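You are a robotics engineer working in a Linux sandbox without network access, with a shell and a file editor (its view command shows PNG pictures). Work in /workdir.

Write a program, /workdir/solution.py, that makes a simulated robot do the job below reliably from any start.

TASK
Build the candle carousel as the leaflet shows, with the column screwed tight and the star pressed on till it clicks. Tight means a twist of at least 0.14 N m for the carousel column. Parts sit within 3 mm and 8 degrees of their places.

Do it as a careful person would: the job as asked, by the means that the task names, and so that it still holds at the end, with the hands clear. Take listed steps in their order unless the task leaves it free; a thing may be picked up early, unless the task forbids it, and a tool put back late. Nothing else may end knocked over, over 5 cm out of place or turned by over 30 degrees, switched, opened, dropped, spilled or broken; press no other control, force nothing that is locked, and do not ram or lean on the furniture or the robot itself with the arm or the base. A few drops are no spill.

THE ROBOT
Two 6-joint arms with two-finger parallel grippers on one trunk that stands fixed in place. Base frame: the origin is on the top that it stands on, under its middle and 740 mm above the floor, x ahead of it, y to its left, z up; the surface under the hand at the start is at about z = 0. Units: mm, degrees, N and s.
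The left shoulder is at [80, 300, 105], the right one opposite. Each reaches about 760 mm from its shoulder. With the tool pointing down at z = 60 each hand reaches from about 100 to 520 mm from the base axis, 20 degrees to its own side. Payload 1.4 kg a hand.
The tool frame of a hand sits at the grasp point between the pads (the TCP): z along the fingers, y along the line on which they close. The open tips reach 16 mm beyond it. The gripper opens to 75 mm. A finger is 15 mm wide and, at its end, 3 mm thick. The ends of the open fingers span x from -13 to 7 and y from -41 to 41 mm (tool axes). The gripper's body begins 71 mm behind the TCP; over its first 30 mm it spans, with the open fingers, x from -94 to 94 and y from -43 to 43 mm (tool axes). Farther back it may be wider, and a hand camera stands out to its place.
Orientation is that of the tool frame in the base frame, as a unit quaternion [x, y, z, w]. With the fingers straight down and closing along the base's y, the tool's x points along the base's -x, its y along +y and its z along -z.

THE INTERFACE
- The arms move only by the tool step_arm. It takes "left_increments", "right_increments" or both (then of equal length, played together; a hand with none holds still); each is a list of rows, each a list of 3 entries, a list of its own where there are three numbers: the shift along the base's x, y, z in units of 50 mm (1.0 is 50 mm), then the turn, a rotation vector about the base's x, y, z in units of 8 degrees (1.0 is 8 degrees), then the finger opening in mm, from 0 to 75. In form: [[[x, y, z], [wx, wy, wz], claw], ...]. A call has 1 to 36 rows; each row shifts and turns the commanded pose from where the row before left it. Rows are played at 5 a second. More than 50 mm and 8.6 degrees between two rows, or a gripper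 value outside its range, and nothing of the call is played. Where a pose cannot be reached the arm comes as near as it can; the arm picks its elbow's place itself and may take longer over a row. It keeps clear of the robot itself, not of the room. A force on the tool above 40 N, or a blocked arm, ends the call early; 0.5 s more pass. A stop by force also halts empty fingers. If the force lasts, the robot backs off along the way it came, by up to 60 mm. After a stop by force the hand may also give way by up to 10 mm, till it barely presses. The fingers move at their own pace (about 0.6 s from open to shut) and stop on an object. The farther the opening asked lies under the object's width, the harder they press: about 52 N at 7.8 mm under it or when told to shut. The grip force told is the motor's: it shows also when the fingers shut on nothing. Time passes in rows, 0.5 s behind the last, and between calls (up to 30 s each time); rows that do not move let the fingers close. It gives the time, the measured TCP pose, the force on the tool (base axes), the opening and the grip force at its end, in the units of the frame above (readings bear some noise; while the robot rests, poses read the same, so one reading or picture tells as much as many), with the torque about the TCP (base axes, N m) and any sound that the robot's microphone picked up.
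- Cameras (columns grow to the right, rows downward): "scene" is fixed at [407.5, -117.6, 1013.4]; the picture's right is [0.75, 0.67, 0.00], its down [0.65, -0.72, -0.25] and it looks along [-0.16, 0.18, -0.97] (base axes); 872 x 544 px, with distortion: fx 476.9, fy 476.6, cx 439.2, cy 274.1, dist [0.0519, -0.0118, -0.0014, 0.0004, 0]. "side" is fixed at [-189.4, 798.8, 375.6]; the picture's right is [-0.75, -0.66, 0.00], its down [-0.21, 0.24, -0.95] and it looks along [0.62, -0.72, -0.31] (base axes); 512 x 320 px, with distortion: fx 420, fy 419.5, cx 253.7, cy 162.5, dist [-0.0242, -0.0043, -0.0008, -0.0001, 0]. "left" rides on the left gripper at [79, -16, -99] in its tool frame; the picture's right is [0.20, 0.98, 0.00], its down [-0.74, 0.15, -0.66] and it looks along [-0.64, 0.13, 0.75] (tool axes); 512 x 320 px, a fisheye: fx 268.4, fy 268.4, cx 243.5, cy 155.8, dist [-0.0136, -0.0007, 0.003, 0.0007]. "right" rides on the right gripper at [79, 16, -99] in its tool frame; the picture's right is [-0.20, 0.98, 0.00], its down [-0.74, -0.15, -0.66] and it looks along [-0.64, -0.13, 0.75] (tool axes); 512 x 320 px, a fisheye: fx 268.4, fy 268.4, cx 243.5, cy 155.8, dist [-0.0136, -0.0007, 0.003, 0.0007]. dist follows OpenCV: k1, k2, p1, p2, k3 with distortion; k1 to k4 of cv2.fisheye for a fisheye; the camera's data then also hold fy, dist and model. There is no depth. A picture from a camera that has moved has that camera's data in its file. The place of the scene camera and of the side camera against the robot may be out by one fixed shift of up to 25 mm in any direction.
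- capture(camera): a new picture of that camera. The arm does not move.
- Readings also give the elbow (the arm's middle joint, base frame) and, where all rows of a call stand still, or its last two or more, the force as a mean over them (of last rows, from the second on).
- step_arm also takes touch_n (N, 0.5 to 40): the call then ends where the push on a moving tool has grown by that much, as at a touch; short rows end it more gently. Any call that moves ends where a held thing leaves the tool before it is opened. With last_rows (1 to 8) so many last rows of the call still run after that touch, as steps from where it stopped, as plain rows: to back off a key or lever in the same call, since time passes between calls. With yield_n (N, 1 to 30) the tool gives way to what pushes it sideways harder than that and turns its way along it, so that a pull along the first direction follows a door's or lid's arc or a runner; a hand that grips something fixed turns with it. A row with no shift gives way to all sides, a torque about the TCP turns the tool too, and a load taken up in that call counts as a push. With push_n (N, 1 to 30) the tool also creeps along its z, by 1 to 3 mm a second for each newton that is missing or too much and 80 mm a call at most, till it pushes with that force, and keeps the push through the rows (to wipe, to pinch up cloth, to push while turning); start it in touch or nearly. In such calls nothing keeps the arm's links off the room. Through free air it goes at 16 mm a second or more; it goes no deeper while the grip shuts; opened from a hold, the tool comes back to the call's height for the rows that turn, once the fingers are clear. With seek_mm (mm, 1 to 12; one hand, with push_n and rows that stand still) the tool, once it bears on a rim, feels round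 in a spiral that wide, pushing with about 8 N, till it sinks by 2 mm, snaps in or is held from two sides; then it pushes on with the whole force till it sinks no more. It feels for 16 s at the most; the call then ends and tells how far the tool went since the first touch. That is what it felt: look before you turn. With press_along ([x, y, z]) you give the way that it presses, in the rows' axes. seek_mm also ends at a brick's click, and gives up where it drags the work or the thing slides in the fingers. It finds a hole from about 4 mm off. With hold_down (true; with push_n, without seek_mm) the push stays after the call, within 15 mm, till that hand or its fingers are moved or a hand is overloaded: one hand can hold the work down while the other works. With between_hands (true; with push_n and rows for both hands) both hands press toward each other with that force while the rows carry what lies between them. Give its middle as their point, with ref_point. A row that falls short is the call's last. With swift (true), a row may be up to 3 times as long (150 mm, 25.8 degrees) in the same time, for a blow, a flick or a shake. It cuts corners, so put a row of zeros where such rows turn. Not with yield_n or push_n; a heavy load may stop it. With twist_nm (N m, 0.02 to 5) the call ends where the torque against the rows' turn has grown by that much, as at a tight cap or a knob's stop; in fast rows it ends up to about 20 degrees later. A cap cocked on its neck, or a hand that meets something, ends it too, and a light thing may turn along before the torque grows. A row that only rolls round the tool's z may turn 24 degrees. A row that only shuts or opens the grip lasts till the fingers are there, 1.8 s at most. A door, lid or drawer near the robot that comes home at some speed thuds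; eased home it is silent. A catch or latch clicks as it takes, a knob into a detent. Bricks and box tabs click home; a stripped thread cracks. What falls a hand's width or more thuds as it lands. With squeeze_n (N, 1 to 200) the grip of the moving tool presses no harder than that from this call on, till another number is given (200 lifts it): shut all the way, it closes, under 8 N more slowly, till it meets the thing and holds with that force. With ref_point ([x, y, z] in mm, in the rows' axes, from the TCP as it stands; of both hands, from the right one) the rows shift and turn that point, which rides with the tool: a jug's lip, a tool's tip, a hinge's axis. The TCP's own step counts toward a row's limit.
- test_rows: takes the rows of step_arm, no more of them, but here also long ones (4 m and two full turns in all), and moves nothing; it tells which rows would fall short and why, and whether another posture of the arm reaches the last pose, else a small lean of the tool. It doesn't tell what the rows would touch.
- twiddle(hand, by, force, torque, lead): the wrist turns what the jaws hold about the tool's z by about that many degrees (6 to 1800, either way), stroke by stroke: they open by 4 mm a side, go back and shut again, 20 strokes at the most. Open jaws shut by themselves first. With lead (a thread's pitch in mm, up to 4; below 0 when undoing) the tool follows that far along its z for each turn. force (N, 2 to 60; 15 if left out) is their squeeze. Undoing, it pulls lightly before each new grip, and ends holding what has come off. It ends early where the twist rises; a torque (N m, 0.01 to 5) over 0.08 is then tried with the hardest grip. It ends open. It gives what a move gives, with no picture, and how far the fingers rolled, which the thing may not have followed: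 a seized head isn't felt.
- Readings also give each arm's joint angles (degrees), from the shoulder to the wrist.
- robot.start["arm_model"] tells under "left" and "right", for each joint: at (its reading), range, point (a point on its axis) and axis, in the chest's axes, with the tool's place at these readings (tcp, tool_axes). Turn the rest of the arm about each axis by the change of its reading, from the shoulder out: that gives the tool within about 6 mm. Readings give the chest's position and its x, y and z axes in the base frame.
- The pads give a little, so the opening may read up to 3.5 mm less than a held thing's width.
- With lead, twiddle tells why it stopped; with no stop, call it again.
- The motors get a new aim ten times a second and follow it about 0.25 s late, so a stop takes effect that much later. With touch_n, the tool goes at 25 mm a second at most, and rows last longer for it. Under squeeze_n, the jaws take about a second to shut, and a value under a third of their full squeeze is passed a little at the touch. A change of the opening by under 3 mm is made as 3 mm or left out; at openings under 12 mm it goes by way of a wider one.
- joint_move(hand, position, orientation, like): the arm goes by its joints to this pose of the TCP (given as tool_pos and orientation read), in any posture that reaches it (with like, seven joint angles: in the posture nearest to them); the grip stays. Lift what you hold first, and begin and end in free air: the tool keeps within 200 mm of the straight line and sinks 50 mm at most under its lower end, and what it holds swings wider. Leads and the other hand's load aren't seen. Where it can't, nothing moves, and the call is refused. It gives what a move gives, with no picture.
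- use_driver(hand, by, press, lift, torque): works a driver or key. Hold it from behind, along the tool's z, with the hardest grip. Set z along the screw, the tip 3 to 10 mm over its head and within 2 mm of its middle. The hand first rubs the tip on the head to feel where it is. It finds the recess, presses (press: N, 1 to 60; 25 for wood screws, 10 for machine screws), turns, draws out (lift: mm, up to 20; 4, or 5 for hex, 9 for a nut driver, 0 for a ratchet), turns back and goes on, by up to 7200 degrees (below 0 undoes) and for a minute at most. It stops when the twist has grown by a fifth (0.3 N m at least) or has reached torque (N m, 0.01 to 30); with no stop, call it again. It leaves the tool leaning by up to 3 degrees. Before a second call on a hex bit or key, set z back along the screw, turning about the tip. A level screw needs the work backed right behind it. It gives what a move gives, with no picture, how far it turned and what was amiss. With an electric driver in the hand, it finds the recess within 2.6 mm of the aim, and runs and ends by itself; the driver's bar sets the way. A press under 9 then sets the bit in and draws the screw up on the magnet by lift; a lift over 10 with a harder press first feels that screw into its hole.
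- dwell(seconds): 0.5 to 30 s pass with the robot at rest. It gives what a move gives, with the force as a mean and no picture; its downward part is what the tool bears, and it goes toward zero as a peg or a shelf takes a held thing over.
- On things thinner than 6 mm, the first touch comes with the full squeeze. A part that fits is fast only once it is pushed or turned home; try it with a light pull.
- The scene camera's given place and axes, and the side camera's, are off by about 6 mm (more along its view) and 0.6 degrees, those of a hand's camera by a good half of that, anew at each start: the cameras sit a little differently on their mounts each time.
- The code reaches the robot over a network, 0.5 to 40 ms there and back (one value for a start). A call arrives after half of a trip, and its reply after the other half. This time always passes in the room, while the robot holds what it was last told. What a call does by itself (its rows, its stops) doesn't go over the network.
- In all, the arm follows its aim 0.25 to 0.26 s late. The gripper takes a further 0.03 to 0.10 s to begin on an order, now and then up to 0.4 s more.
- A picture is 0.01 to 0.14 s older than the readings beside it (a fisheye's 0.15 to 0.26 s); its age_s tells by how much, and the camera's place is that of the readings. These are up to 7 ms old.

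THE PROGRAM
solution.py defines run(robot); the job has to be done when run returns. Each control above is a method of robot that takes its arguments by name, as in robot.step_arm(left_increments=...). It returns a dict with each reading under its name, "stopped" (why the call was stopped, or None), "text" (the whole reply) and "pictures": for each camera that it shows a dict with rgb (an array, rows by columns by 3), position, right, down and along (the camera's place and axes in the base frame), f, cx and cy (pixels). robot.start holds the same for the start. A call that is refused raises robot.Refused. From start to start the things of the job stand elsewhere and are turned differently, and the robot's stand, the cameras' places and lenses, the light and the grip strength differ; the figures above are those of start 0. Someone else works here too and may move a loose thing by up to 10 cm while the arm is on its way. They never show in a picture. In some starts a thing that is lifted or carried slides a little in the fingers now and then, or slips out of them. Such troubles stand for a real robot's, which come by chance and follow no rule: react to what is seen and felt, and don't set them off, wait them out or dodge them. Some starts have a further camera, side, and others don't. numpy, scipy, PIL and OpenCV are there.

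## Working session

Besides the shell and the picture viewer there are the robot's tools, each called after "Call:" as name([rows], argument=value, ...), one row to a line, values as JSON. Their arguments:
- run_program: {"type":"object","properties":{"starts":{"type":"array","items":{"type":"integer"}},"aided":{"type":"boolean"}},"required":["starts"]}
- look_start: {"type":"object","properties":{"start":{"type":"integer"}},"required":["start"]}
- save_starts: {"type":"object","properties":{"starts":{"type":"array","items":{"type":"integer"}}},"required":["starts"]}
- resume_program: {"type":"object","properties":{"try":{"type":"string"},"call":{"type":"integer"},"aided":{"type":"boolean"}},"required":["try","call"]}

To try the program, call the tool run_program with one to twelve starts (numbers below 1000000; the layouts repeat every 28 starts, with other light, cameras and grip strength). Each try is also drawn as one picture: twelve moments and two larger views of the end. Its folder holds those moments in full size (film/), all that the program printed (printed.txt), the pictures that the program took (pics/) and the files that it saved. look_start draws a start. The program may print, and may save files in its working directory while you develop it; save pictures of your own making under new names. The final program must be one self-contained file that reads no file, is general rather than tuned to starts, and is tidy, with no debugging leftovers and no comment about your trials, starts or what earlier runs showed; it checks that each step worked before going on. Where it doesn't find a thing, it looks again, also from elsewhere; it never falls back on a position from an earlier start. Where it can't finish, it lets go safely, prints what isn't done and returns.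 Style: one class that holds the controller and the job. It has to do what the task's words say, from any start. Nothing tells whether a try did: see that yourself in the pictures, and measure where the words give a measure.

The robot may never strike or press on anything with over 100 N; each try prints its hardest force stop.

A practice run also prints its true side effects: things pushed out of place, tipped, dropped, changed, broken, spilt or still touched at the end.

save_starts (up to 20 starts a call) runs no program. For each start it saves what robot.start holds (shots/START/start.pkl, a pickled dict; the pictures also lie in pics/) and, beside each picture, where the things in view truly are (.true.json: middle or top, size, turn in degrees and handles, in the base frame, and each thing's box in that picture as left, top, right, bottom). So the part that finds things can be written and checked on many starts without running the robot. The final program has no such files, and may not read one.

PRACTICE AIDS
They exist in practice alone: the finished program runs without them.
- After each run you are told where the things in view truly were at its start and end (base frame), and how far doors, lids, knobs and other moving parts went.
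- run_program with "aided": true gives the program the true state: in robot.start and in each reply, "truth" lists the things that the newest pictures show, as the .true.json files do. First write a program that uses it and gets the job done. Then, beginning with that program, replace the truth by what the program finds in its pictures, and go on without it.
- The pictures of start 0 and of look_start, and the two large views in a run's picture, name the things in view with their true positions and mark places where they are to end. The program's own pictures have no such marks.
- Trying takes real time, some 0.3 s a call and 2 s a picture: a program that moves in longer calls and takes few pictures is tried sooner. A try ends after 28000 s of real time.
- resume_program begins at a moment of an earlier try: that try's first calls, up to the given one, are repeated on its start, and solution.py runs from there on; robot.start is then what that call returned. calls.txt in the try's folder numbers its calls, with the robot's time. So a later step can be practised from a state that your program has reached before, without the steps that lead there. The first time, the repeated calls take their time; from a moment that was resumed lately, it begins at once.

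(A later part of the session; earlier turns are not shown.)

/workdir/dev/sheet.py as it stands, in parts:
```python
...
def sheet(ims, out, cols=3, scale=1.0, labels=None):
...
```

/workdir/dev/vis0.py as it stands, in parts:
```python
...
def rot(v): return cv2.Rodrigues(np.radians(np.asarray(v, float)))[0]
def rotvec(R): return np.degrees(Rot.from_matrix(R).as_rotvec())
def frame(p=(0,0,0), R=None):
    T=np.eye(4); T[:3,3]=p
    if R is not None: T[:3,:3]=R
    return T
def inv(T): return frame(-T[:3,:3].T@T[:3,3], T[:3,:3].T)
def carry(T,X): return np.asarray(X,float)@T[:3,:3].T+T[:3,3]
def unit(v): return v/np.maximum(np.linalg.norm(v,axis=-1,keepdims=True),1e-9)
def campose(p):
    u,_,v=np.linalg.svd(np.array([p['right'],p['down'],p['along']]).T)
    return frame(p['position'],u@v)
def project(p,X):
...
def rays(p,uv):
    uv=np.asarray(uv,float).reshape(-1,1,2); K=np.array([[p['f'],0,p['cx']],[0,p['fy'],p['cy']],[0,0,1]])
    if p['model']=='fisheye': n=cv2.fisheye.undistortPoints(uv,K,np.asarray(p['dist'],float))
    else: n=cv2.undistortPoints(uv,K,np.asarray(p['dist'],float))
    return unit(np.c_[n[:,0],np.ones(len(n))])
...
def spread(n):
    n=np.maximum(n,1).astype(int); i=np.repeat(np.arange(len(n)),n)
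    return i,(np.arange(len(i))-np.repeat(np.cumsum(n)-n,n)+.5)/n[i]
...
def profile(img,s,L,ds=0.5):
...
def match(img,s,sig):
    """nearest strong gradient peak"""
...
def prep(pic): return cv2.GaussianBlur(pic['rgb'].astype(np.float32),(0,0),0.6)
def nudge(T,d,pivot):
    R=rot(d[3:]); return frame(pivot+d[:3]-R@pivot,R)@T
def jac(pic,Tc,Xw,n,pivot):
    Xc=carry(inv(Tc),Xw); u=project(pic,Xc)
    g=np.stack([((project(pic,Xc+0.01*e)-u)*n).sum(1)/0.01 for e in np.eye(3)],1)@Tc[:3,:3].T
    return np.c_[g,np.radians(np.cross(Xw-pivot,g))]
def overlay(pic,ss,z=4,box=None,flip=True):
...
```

View /workdir/tmp/a.png

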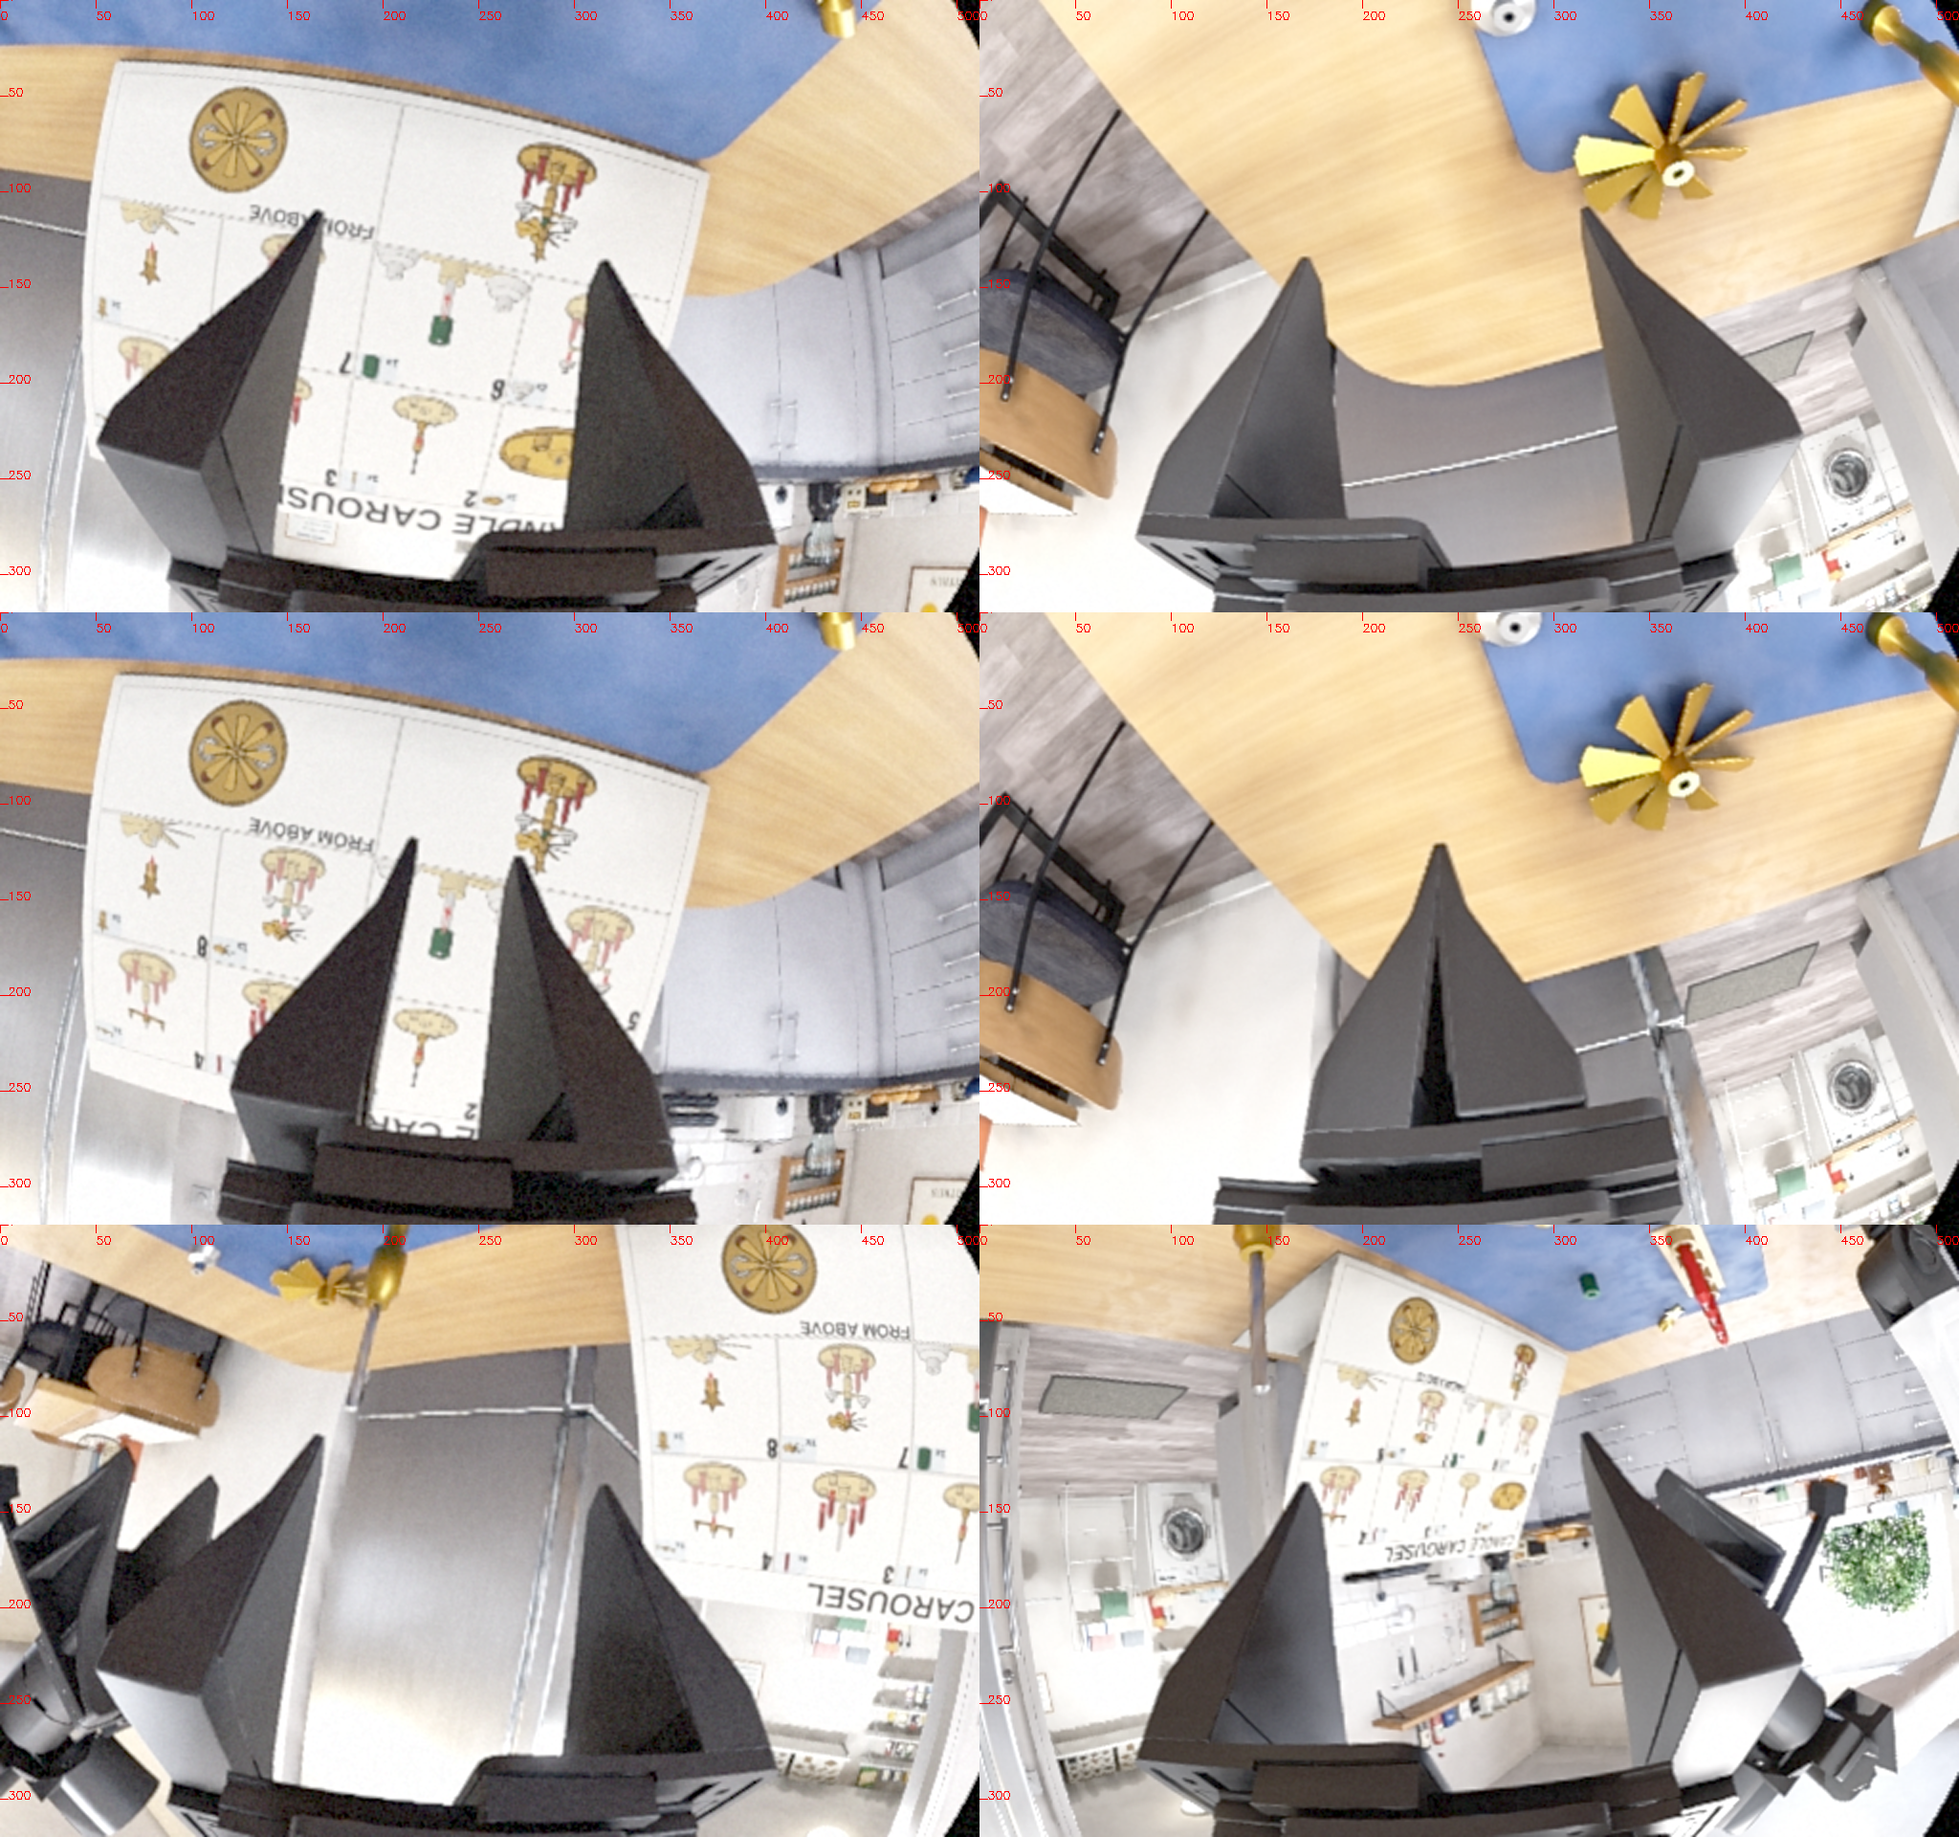

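```bash
cd /workdir; cat > tmp/t.py <<'EOF'
import sys; sys.path.insert(0,'dev')
from geo0 import *; from sheet import *
cs=[]
for s in range(0,28,2):
    d=pickle.load(open(f'shots/{s}/start.pkl','rb'))
    o=[]
    for h in('left','right'):
        T=frame(d[h+'_tool_pos'],Rot.from_quat(d[h+'_orientation']).as_matrix())
        p=d['pictures'][h]; M=inv(T)@campose(p)
        o.append(f"{M[:3,3]} {M[:3,2]} {p['f']} {p['cx']} {p['cy']}")
        im=p['rgb'][:,:,::-1]
        for (x,y) in (((165,112),(315,138)) if h=='left' else ((170,135),(317,110))):
            c=cv2.resize(im[y-15:y+15,x-15:x+15],None,fx=4,fy=4,interpolation=cv2.INTER_CUBIC).copy(); cv2.drawMarker(c,(60,60),(0,0,255),0,14); cs.append(c)
    print(s,*o,p['dist'])
cs=[cs[4*i+j] for j in range(4) for i in range(14)]
sheet(cs,'tmp/a.png',14,1)
EOF
python3 tmp/t.py
```

```text
0 [ 78.43 -16.24 -99.48] [-0.64  0.13  0.75] 268.4 243.5 155.8 [ 79.13  16.64 -98.97] [-0.64 -0.13  0.75] 268.4 243.5 155.8 [-0.01 -0.    0.    0.  ]
2 [ 78.86 -15.99 -99.61] [-0.64  0.13  0.75] 268.4 243.5 155.8 [ 79.26  16.38 -98.95] [-0.64 -0.13  0.76] 268.4 243.5 155.8 [-0.01 -0.    0.    0.  ]
4 [ 79.27 -16.46 -99.72] [-0.64  0.13  0.75] 268.4 243.5 155.8 [ 78.53  16.05 -98.96] [-0.64 -0.13  0.75] 268.4 243.5 155.8 [-0.01 -0.    0.    0.  ]
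6 [ 78.73 -16.15 -99.55] [-0.64  0.13  0.75] 268.4 243.5 155.8 [ 79.36  16.69 -98.89] [-0.64 -0.13  0.75] 268.4 243.5 155.8 [-0.01 -0.    0.    0.  ]
8 [ 79.03 -16.64 -99.53] [-0.64  0.13  0.75] 268.4 243.5 155.8 [ 78.87  16.69 -99.02] [-0.64 -0.13  0.75] 268.4 243.5 155.8 [-0.01 -0.    0.    0.  ]
10 [ 78.9  -16.9  -99.69] [-0.64  0.13  0.75] 268.4 243.5 155.8 [ 78.57  16.39 -99.36] [-0.64 -0.13  0.76] 268.4 243.5 155.8 [-0.01 -0.    0.    0.  ]
12 [ 79.23 -16.14 -99.71] [-0.64  0.13  0.75] 268.4 243.5 155.8 [ 79.26  16.35 -99.15] [-0.64 -0.13  0.75] 268.4 243.5 155.8 [-0.01 -0.    0.    0.  ]
14 [ 78.33 -15.85 -99.82] [-0.64  0.13  0.75] 268.4 243.5 155.8 [ 79.09  16.6  -98.9 ] [-0.64 -0.13  0.75] 268.4 243.5 155.8 [-0.01 -0.    0.    0.  ]
16 [ 78.91 -16.21 -99.87] [-0.64  0.13  0.75] 268.4 243.5 155.8 [ 79.17  16.29 -99.12] [-0.64 -0.13  0.76] 268.4 243.5 155.8 [-0.01 -0.    0.    0.  ]
18 [ 79.17 -15.89 -99.57] [-0.64  0.13  0.75] 268.4 243.5 155.8 [ 79.1   16.6  -99.16] [-0.64 -0.14  0.75] 268.4 243.5 155.8 [-0.01 -0.    0.    0.  ]
20 [ 79.17 -16.09 -99.94] [-0.64  0.13  0.76] 268.4 243.5 155.8 [ 79.26  16.19 -98.84] [-0.64 -0.13  0.76] 268.4 243.5 155.8 [-0.01 -0.    0.    0.  ]
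22 [ 79.43 -16.04 -99.58] [-0.64  0.13  0.75] 268.4 243.5 155.8 [ 79.03  16.04 -99.08] [-0.64 -0.13  0.75] 268.4 243.5 155.8 [-0.01 -0.    0.    0.  ]
24 [ 79.44 -16.35 -99.57] [-0.64  0.13  0.75] 268.4 243.5 155.8 [ 78.87  16.19 -99.3 ] [-0.64 -0.13  0.75] 268.4 243.5 155.8 [-0.01 -0.    0.    0.  ]
26 [ 79.14 -15.95 -99.8 ] [-0.64  0.13  0.75] 268.4 243.5 155.8 [ 79.06  16.68 -98.68] [-0.64 -0.13  0.75] 268.4 243.5 155.8 [-0.01 -0.    0.    0.  ]
```

View /workdir/tmp/a.png

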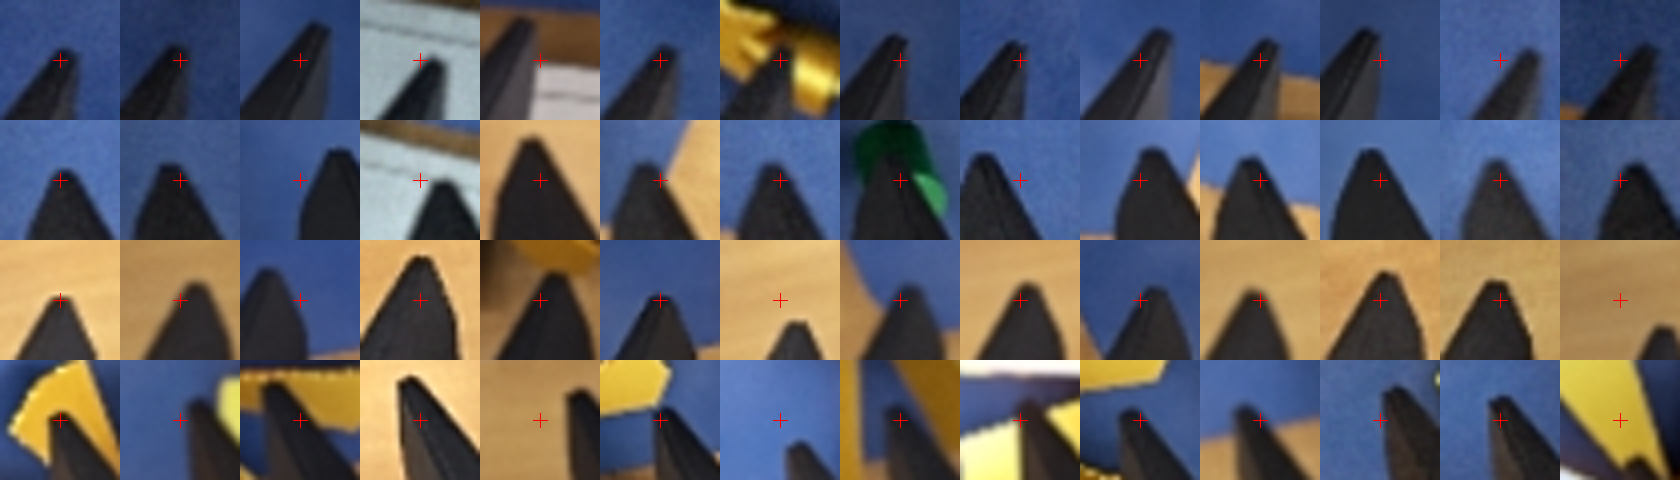

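```bash
cd /workdir; cat > tmp/t.py <<'EOF'
import sys; sys.path.insert(0,'dev')
from geo0 import *; from sheet import *
log,mv=pickle.load(open('runs/005_start0/log.pkl','rb'))
ims=[l[2]['pictures'][l[1]]['rgb'][:,:,::-1] for l in log]
g=lambda i:(255*(i/255.)**0.5).astype(np.uint8)
def grid(i,x0,x1,y0=100,y1=320,z=4):
    i=cv2.resize(g(i)[y0:y1,x0:x1],None,fx=z,fy=z,interpolation=cv2.INTER_CUBIC)
    for x in range((x0+19)//20*20,x1,20):
        for y in range(y0,y1,20): cv2.circle(i,(int((x-x0+.5)*z),int((y-y0+.5)*z)),2,(0,0,255),-1)
        cv2.putText(i,str(x),(int((x-x0)*z)-12,20),0,.45,(0,0,255))
    for y in range(y0+20,y1,20): cv2.putText(i,str(y),(0,(y-y0)*z+5),0,.45,(0,0,255))
    return i
cv2.imwrite('tmp/a.png',np.vstack([grid(ims[1],70,440),grid(ims[5],70,440)]))
EOF
python3 tmp/t.py
```

```text
(no output)
```

View /workdir/tmp/a.png

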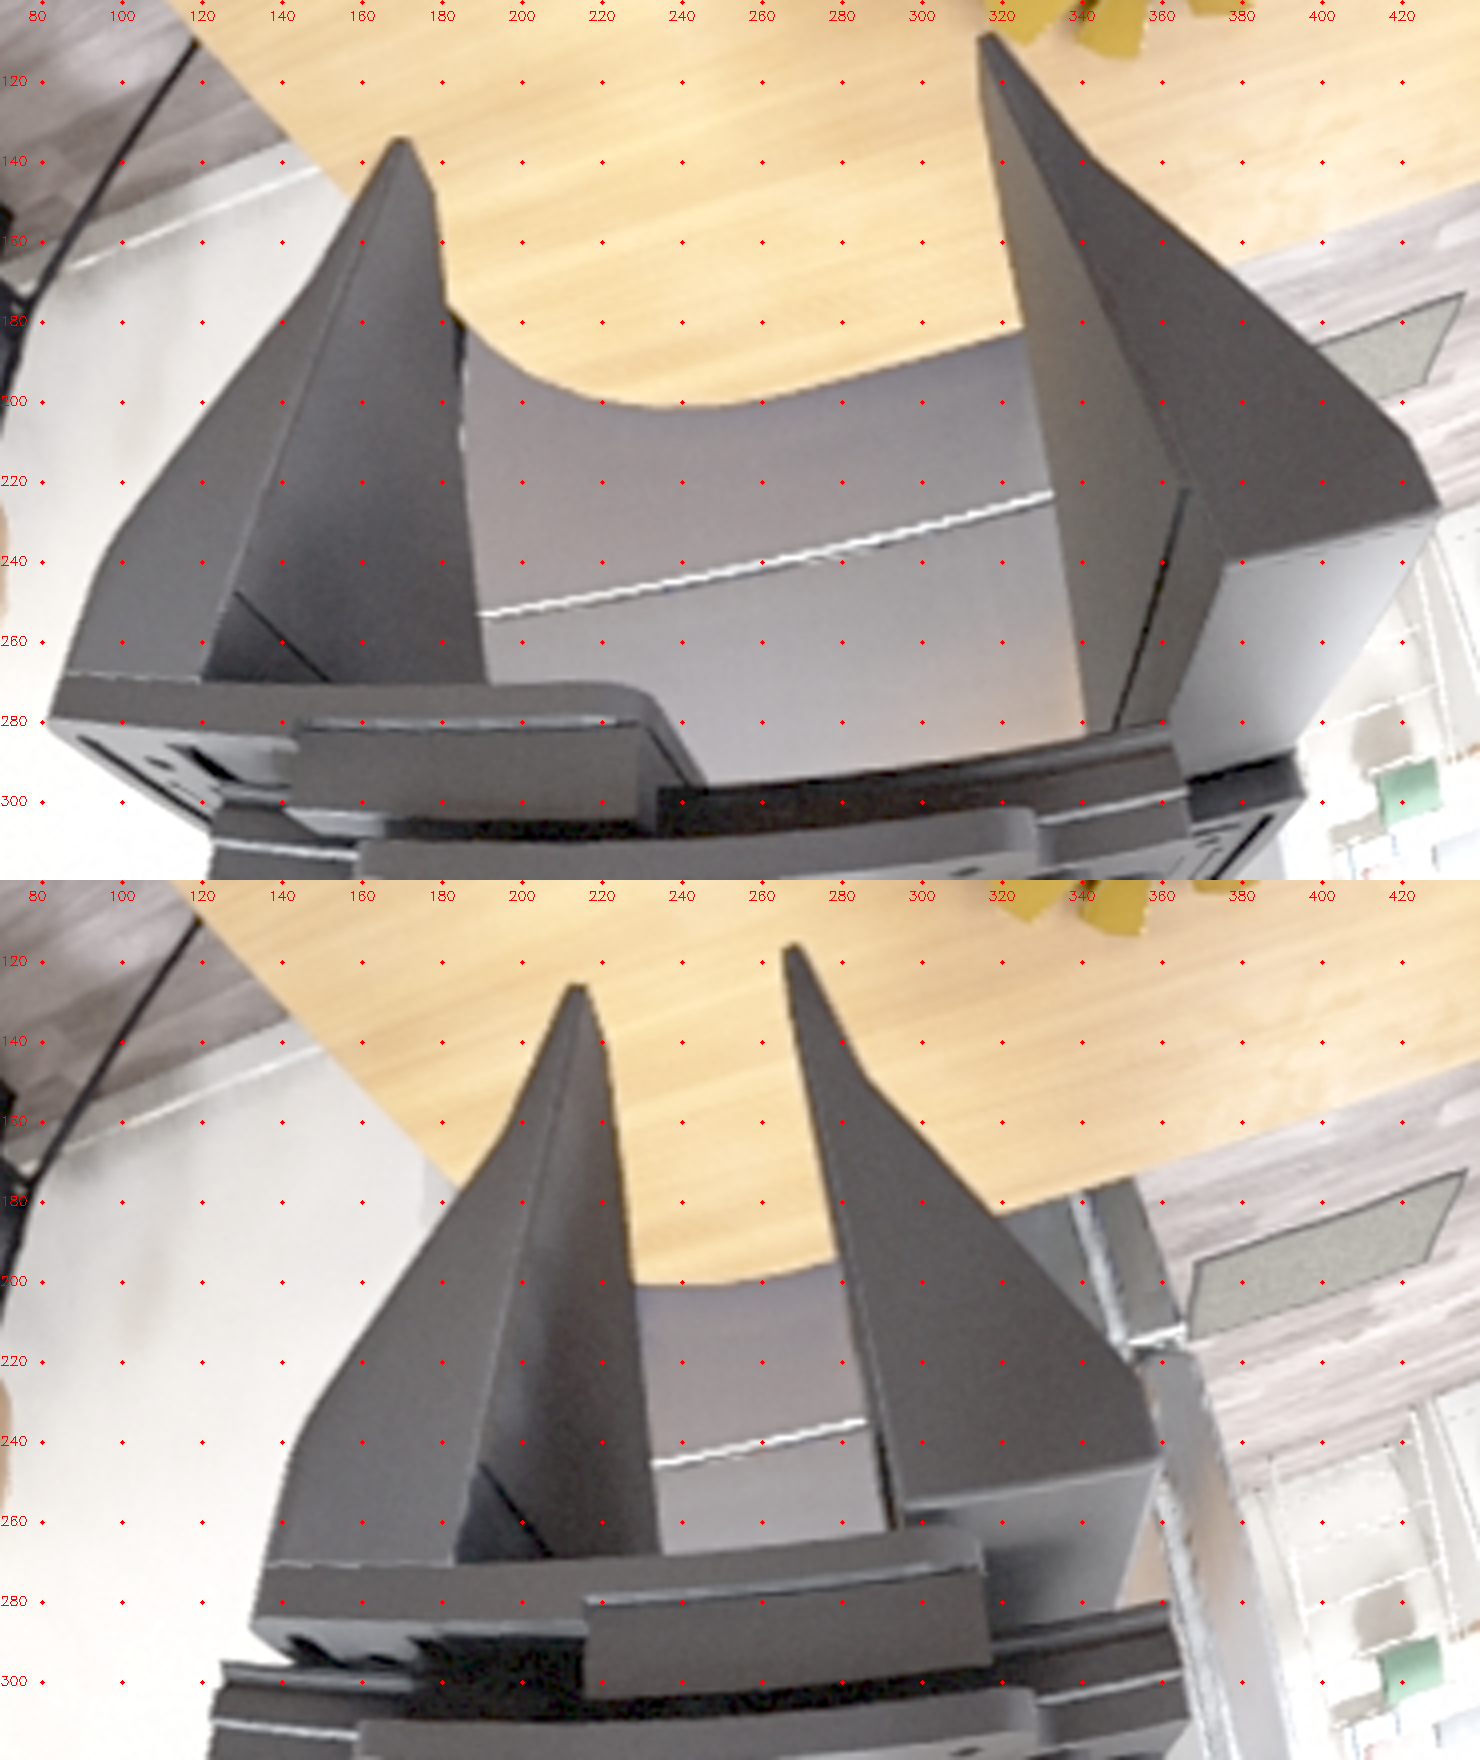

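```bash
cd /workdir; cat > tmp/t.py <<'EOF'
import sys; sys.path.insert(0,'dev')
from geo0 import *; from sheet import *
log,mv=pickle.load(open('runs/005_start0/log.pkl','rb'))
pic=log[1][2]['pictures']['right']
Ms={'left':[], 'right':[]}
for s in range(28):
    d=pickle.load(open(f'shots/{s}/start.pkl','rb'))
    for h in Ms:
        T=frame(d[h+'_tool_pos'],Rot.from_quat(d[h+'_orientation']).as_matrix()); Ms[h].append(inv(T)@campose(d['pictures'][h]))
for h in Ms:
    M=np.mean(Ms[h],0); print(h); print(np.array2string(M,precision=4)); print(rotvec(M[:3,:3]), np.std([rotvec(m[:3,:3]@M[:3,:3].T) for m in Ms[h]],0))
def px(x,y): return np.array([x/4+70-.5,(y%880)/4+100-.5])
P={'Btip_out':(-1,(394,139),(568,985)),'Btip_in':(-1,(410,139),(585,985)),'Bfar1':(-1,(434,190),(606,1040)),'Bfar2':(-1,(487,683),(662,1555)),
'Bout1':(-1,(325,258),(508,1128)),'Bout2':(-1,(110,540),(297,1435)),'Bout3':(-1,(65,674),(262,1565)),'Bin3':(-1,(203,680),(453,1563)),'Bin2':(-1,(234,590),(481,1463)),'Bbase':(-1,(49,717),(251,1628)),
'Atip_in':(1,(980,36),(784,947)),'Atip_out':(1,(997,33),(801,944)),'Aout1':(1,(1090,155),(867,1076)),'Aout2':(1,(1408,435),(1142,1378)),'Aout3':(1,(1441,505),(1160,1461)),'Ain3':(1,(1228,566),(905,1506))}
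for k,(sg,a,b) in P.items():
    A=np.zeros((3,3));B=np.zeros(3);L=[]
    for u,op in((a,75),(b,25)):
        d=M[:3,:3]@rays(pic,px(*u))[0]; o=M[:3,3]-[0,sg*op/2,0]; Q=np.eye(3)-np.outer(d,d); A+=Q;B+=Q@o;L.append((Q,o))
    X=np.linalg.solve(A,B); print(k,X,np.linalg.norm(L[0][0]@(X-L[0][1])).round(2))
EOF
python3 tmp/t.py
```

```text
left
[[  0.203   -0.7386  -0.6429  79.025 ]
 [  0.9792   0.1534   0.1331 -16.2276]
 [  0.0003  -0.6565   0.7543 -99.7159]
 [  0.       0.       0.       1.    ]]
[-34.33 -27.97  74.69] [0.05 0.07 0.06]
right
[[ -0.2024  -0.7388  -0.6428  78.8036]
 [  0.9793  -0.1529  -0.1327  16.2829]
 [ -0.0002  -0.6564   0.7544 -98.7886]
 [  0.       0.       0.       1.    ]]
[-29.51 -36.21  96.8 ] [0.06 0.06 0.06]
Btip_out [ 4.67 -3.53 15.95] 0.05
Btip_in [ 4.01 -1.42 16.2 ] 0.06
Bfar1 [-4.35 -0.68 14.95] 0.0
Bfar2 [-50.7   -2.6  -36.86] 0.09
Bout1 [  0.36 -10.5   -3.7 ] 1.2
Bout2 [  1.22 -27.23 -46.21] 1.04
Bout3 [  2.16 -26.69 -62.32] 0.04
Bin3 [  4.75  -6.44 -63.24] 0.0
Bin2 [  6.07  -4.52 -54.44] 0.07
Bbase [  3.27 -25.71 -68.47] 0.56
Atip_in [ 5.97 -0.05 14.18] 0.03
Atip_out [ 6.19  2.11 13.91] 0.05
Aout1 [  4.43   7.06 -10.59] 0.33
Aout2 [  5.69  24.72 -54.15] 0.09
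Aout3 [  7.01  23.89 -62.36] 0.22
Ain3 [  6.7    4.5  -62.46] 0.02
```

```bash
cd /workdir; cat > dev/fitfinger.py <<'EOF'
import sys; sys.path.insert(0,'/workdir/dev')
from geo0 import *; from sheet import *
MOUNT={'left':frame([79.0,-16.25,-99.7],rot([-34.33,-27.97,74.69])),'right':frame([78.8,16.25,-98.8],rot([-29.51,-36.21,96.8]))}
V0=np.array([[5,0,15],[5,2.3,15],[4,8,-8],[5,25,-50],[6,25,-62],[6,4.5,-62],[-4.3,0,14.5],[-40,0,-45]],float)
# edges: both fingers / only the finger whose far edge is seen
def lines(V,op,h):
    L=[]
    for sg in(-1,1):
        P=V*[1,sg,1]+[0,sg*op/2,0]
        E=[(0,1),(1,2),(2,3),(3,4)]
        camy=MOUNT[h][1,3]
        if sg*camy<op/2-3: E+=[(0,6),(6,7)]
        elif sg*camy>op/2+3 : pass
        if sg*camy>0: E+=[(4,5)]
        L+=[(P[a],P[b]) for a,b in E]
    return np.array(L)
def pts(V,op,h):
    L=lines(V,op,h); n=np.array([max(1,int(np.linalg.norm(b-a)/1.5)) for a,b in lines(V0,op,h)])
    i,t=spread(n); return L[i,0]+t[:,None]*(L[i,1]-L[i,0]),unit(L[i,1]-L[i,0])
groups=[]
for r in('005_start0','005_start17','005_start9'):
    log,mv=pickle.load(open(f'runs/{r}/log.pkl','rb'))
    for h in MOUNT:
        groups.append(NS(h=h,views=[(l[2]['pictures'][h],int(l[0][6:])) for l in log[:6] if l[1]==h]+[(l[2]['pictures'][h],75) for l in log[8:] if l[1]==h][::3]))
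for s in range(1,28):
    d=pickle.load(open(f'shots/{s}/start.pkl','rb'))
    for h in MOUNT: groups.append(NS(h=h,views=[(d['pictures'][h],75)]))
def smp(pic,Tc,X,Tn):
    M=inv(Tc); uv=project(pic,carry(M,X)); t=unit(project(pic,carry(M,X+.05*Tn))-uv)
    return NS(uv=uv,t=t,n=np.c_[t[:,1],-t[:,0]])
for g in groups:
    g.img=[prep(p) for p,_ in g.views]; g.img=[255*(i/255)**.7 for i in g.img]
    best=None
    pic,op=g.views[0]; X,Tn=pts(V0,op,g.h)
    for d in np.mgrid[-8:8.1:2,-8:8.1:2,-8:8.1:2].reshape(3,-1).T:
        s=smp(pic,nudge(MOUNT[g.h],np.r_[d,0,0,0],np.zeros(3)),X[::2],Tn[::2]); o,gr=profile(g.img[0],s,1.5,1.5); sc=np.minimum(gr.max(1),40)[s.uv[:,1]<265].mean()-.01*d@d
        if best is None or sc>best[0]: best=(sc,d)
    g.d=np.r_[best[1],0,0,0]
V=V0.copy(); free=[(i,j) for i in range(8) for j in range(3) if (i,j) not in((0,1),(6,1),(7,1),(7,2))]
for sig in(3,3,2,2,1.5,1.5,1,1,1,1):
    n=len(free)+6*len(groups); H=np.zeros((n,n)); b=np.zeros(n); rs=[]
    for k,g in enumerate(groups):
        sl=np.r_[0:len(free),len(free)+6*k:len(free)+6*k+6]
        piv=MOUNT[g.h][:3,3]; Tc=nudge(MOUNT[g.h],g.d,piv)
        for (pic,op),img in zip(g.views,g.img):
            X,Tn=pts(V,op,g.h); s=smp(pic,Tc,X,Tn); off,w=match(img,s,sig); w*=s.uv[:,1]<265
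            J=[]
            for f in free:
                W=V.copy(); W[f]+=.05; J.append(((project(pic,carry(inv(Tc),pts(W,op,g.h)[0]))-s.uv)*s.n).sum(1)/.05)
            J=np.c_[np.array(J).T,-jac(pic,Tc,X,s.n,piv)]
            w=w/(1+(off/(.6*sig))**2)/10/.3**2
            H[np.ix_(sl,sl)]+=J.T@(J*w[:,None]); b[sl]+=J.T@(w*off); rs.append(np.median(np.abs(off[w>0])))
        P=1/np.array([2.5,2.5,2.5,.3,.3,.3])**2; H[sl[-6:],sl[-6:]]+=P; b[sl[-6:]]-=P*g.d
    H[range(len(free)),range(len(free))]+=.1
    x=np.linalg.solve(H,b)
    for f,v in zip(free,x): V[f]+=v
    for k,g in enumerate(groups): g.d=g.d+x[len(free)+6*k:][:6]
    print(sig,np.median(rs).round(3),np.max(rs).round(2))
print(V)
for h in MOUNT:
    D=np.array([g.d for g in groups if g.h==h]); print(h,D.mean(0),D.std(0),np.abs(D).max(0))
for g in groups[:6]: print(g.h,g.d)
out=[]
for g in groups[:2]:
    for pic,op in g.views[0:3:2]: out.append(overlay(pic,[smp(pic,nudge(MOUNT[g.h],g.d,MOUNT[g.h][:3,3]),*pts(V,op,g.h))],2,10,False))
sheet(out,'tmp/a.png',2)
EOF
time python3 dev/fitfinger.py
```

```text
3 1.571 2.41
3 0.439 0.99
2 0.329 1.22
2 0.287 1.22
1.5 0.277 1.24
1.5 0.252 1.26
1 0.242 1.25
1 0.212 1.23
1 0.199 1.15
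1 0.194 1.09
[[  1.93   0.    15.58]
 [  6.4    1.73  17.88]
 [  8.1    6.31 -14.5 ]
 [  9.01  20.41 -50.74]
 [  2.13  27.68 -59.89]
 [  7.41   1.48 -62.42]
 [ -7.28   0.    13.73]
 [-47.92   0.   -45.  ]]
left [-0.14  1.    0.85  0.08  0.06 -0.27] [3.47 1.72 2.7  0.2  0.16 0.15] [7.57 6.55 6.19 0.5  0.45 0.84]
right [ 0.14 -0.02 -0.85 -0.28 -0.06  0.32] [2.55 1.65 2.78 0.18 0.14 0.15] [8.63 3.37 7.61 0.73 0.44 0.8 ]
left [-1.54 -0.16  3.57 -0.05  0.45 -0.84]
right [-0.38  1.34  0.4  -0.18  0.16  0.8 ]
left [-4.45  0.65  0.61 -0.5  -0.08 -0.55]
right [-0.04 -0.13  0.71 -0.22 -0.25  0.77]
left [ 7.24  0.32 -2.18  0.31  0.19 -0.58]
right [ 0.7   0.74 -3.87 -0.13  0.    0.32]
real	0m27.792s
user	0m27.383s
sys	0m0.511s
```

View /workdir/tmp/a.png

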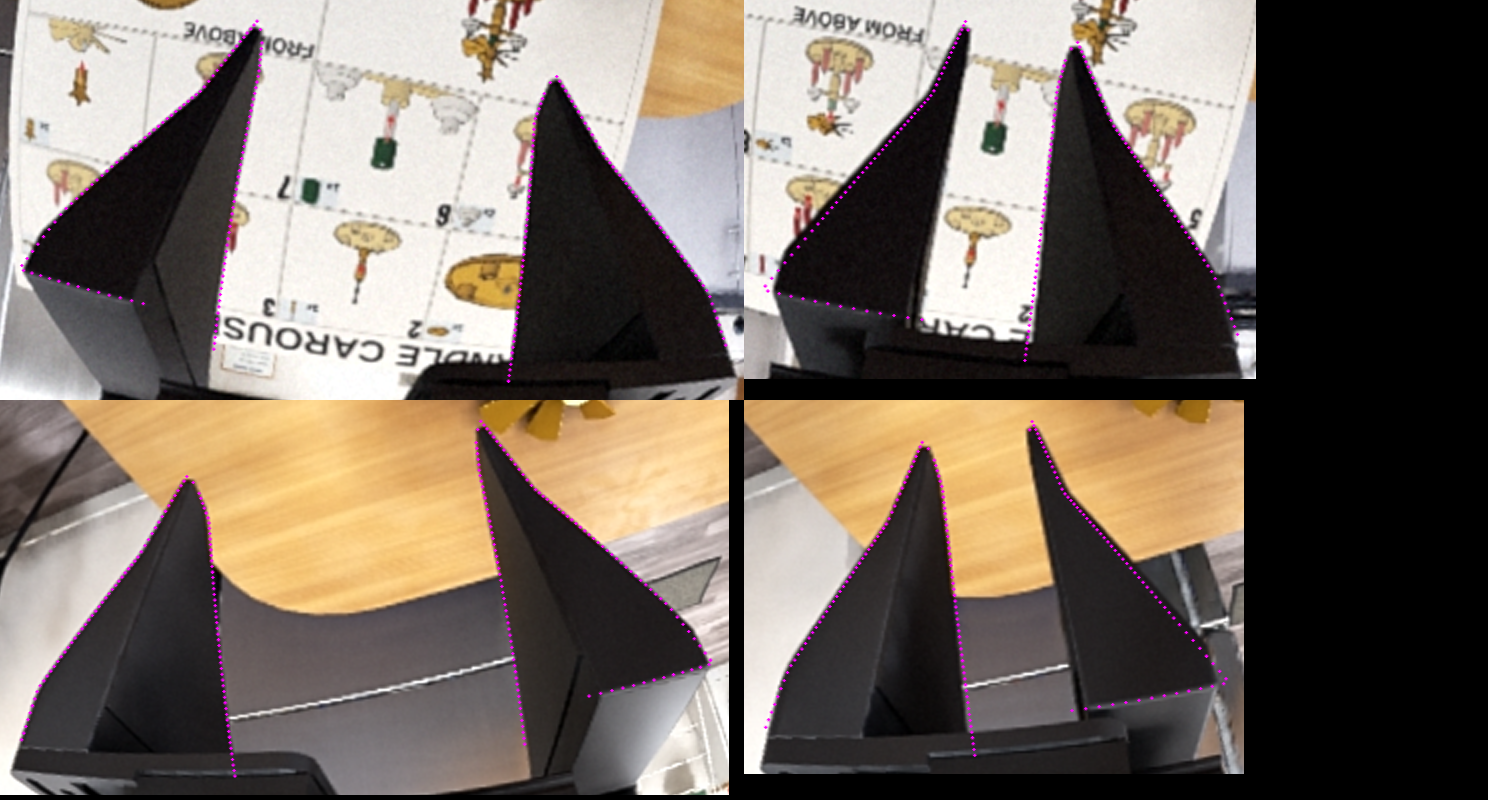

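```bash
cd /workdir; python3 - <<'EOF'
s=open('dev/fitfinger.py').read()
s=s.replace("""V0=np.array([[5,0,15],[5,2.3,15],[4,8,-8],[5,25,-50],[6,25,-62],[6,4.5,-62],[-4.3,0,14.5],[-40,0,-45]],float)""",
"""V0=np.array([[5,0,15],[5,2.3,15],[4,7.5,-10],[5,24.7,-53],[6,24,-62],[6,4.5,-62],[-4.3,0,14.5],[-43,0,-45],
 [4,0.5,15.5],[4.5,2.6,15.5],[1,9.5,-4],[1.5,26.5,-46],[2,26,-62],[5,6,-62],[-4.3,0,14.5],[-43,0,-45]],float)""")
s=s.replace("P=V*[1,sg,1]+[0,sg*op/2,0]","P=(V[:8] if sg*MOUNT[h][1,3]>0 else V[8:])*[1,sg,1]+[0,sg*op/2,0]")
s=s.replace("free=[(i,j) for i in range(8) for j in range(3) if (i,j) not in((0,1),(6,1),(7,1),(7,2))]","free=[(i,j) for i in range(16) for j in range(3) if (i%8,j) not in((7,2),)]")
s=s.replace("H[range(len(free)),range(len(free))]+=.1","H[range(len(free)),range(len(free))]+=.5; b[:len(free)]-=.5*np.array([V[f]-V0[f] for f in free])")
s=s.replace("n=np.array([max(1,","n=np.array([max(3,").replace("for sig in(3,3,2,2,1.5,1.5,1,1,1,1)","for sig in(3,3,3,2,2,2,1.5,1.5,1,1,1,1,1,1)")
s=s.replace("w=w/(1+(off/(.6*sig))**2)/10/.3**2","w=w/(1+(off/(.6*sig))**2)/10/.3**2*(3 if op<75 else 1)")
s=s.replace("[3]]","[3]]").replace("out.append(overlay(pic,[smp(pic,nudge(MOUNT[g.h],g.d,MOUNT[g.h][:3,3]),*pts(V,op,g.h))],2,10,False))","out.append(overlay(pic,[smp(pic,nudge(MOUNT[g.h],g.d,MOUNT[g.h][:3,3]),*pts(V,op,g.h))],2,10,False))")
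open('dev/fitfinger.py','w').write(s)
EOF
time python3 dev/fitfinger.py | tail -27
```

```text
1 0.14 0.32
1 0.138 0.32
1 0.139 0.32
[[  5.2    0.42  16.37]
 [  6.44   2.53  14.89]
 [  6.67   7.37 -12.56]
 [  6.74  24.85 -54.47]
 [  6.51  24.97 -61.84]
 [  6.1    4.5  -61.61]
 [ -9.49   0.07  13.43]
 [-53.83   2.3  -45.  ]
 [  4.98   0.56  16.05]
 [  6.5    2.47  14.92]
 [  6.24   7.46 -11.51]
 [  6.06  23.16 -48.85]
 [  4.49  24.98 -62.42]
 [  5.     6.   -62.  ]
 [ -6.83   0.3   14.69]
 [-56.31   2.09 -45.  ]]
left [ 0.32  0.78  0.59 -0.18  0.06 -0.01] [3.61 1.81 2.68 0.18 0.17 0.12] [8.65 6.56 5.86 0.59 0.41 0.22]
right [ 0.71 -0.07 -1.16 -0.06 -0.08 -0.06] [2.67 1.75 2.78 0.17 0.16 0.14] [9.73 3.37 7.93 0.44 0.55 0.46]
left [-0.75  0.57  3.19 -0.17  0.41 -0.18]
right [ 0.35  0.74  0.05 -0.    0.14  0.16]
left [-3.75  1.63  0.26 -0.59 -0.12  0.21]
right [ 1.03 -1.45 -0.24 -0.25 -0.34 -0.11]
left [ 8.65  0.45 -2.37  0.08 -0.11 -0.14]
right [ 1.57 -0.3  -4.54 -0.08 -0.03 -0.46]
real	0m31.339s
user	0m31.047s
sys	0m0.447s
```

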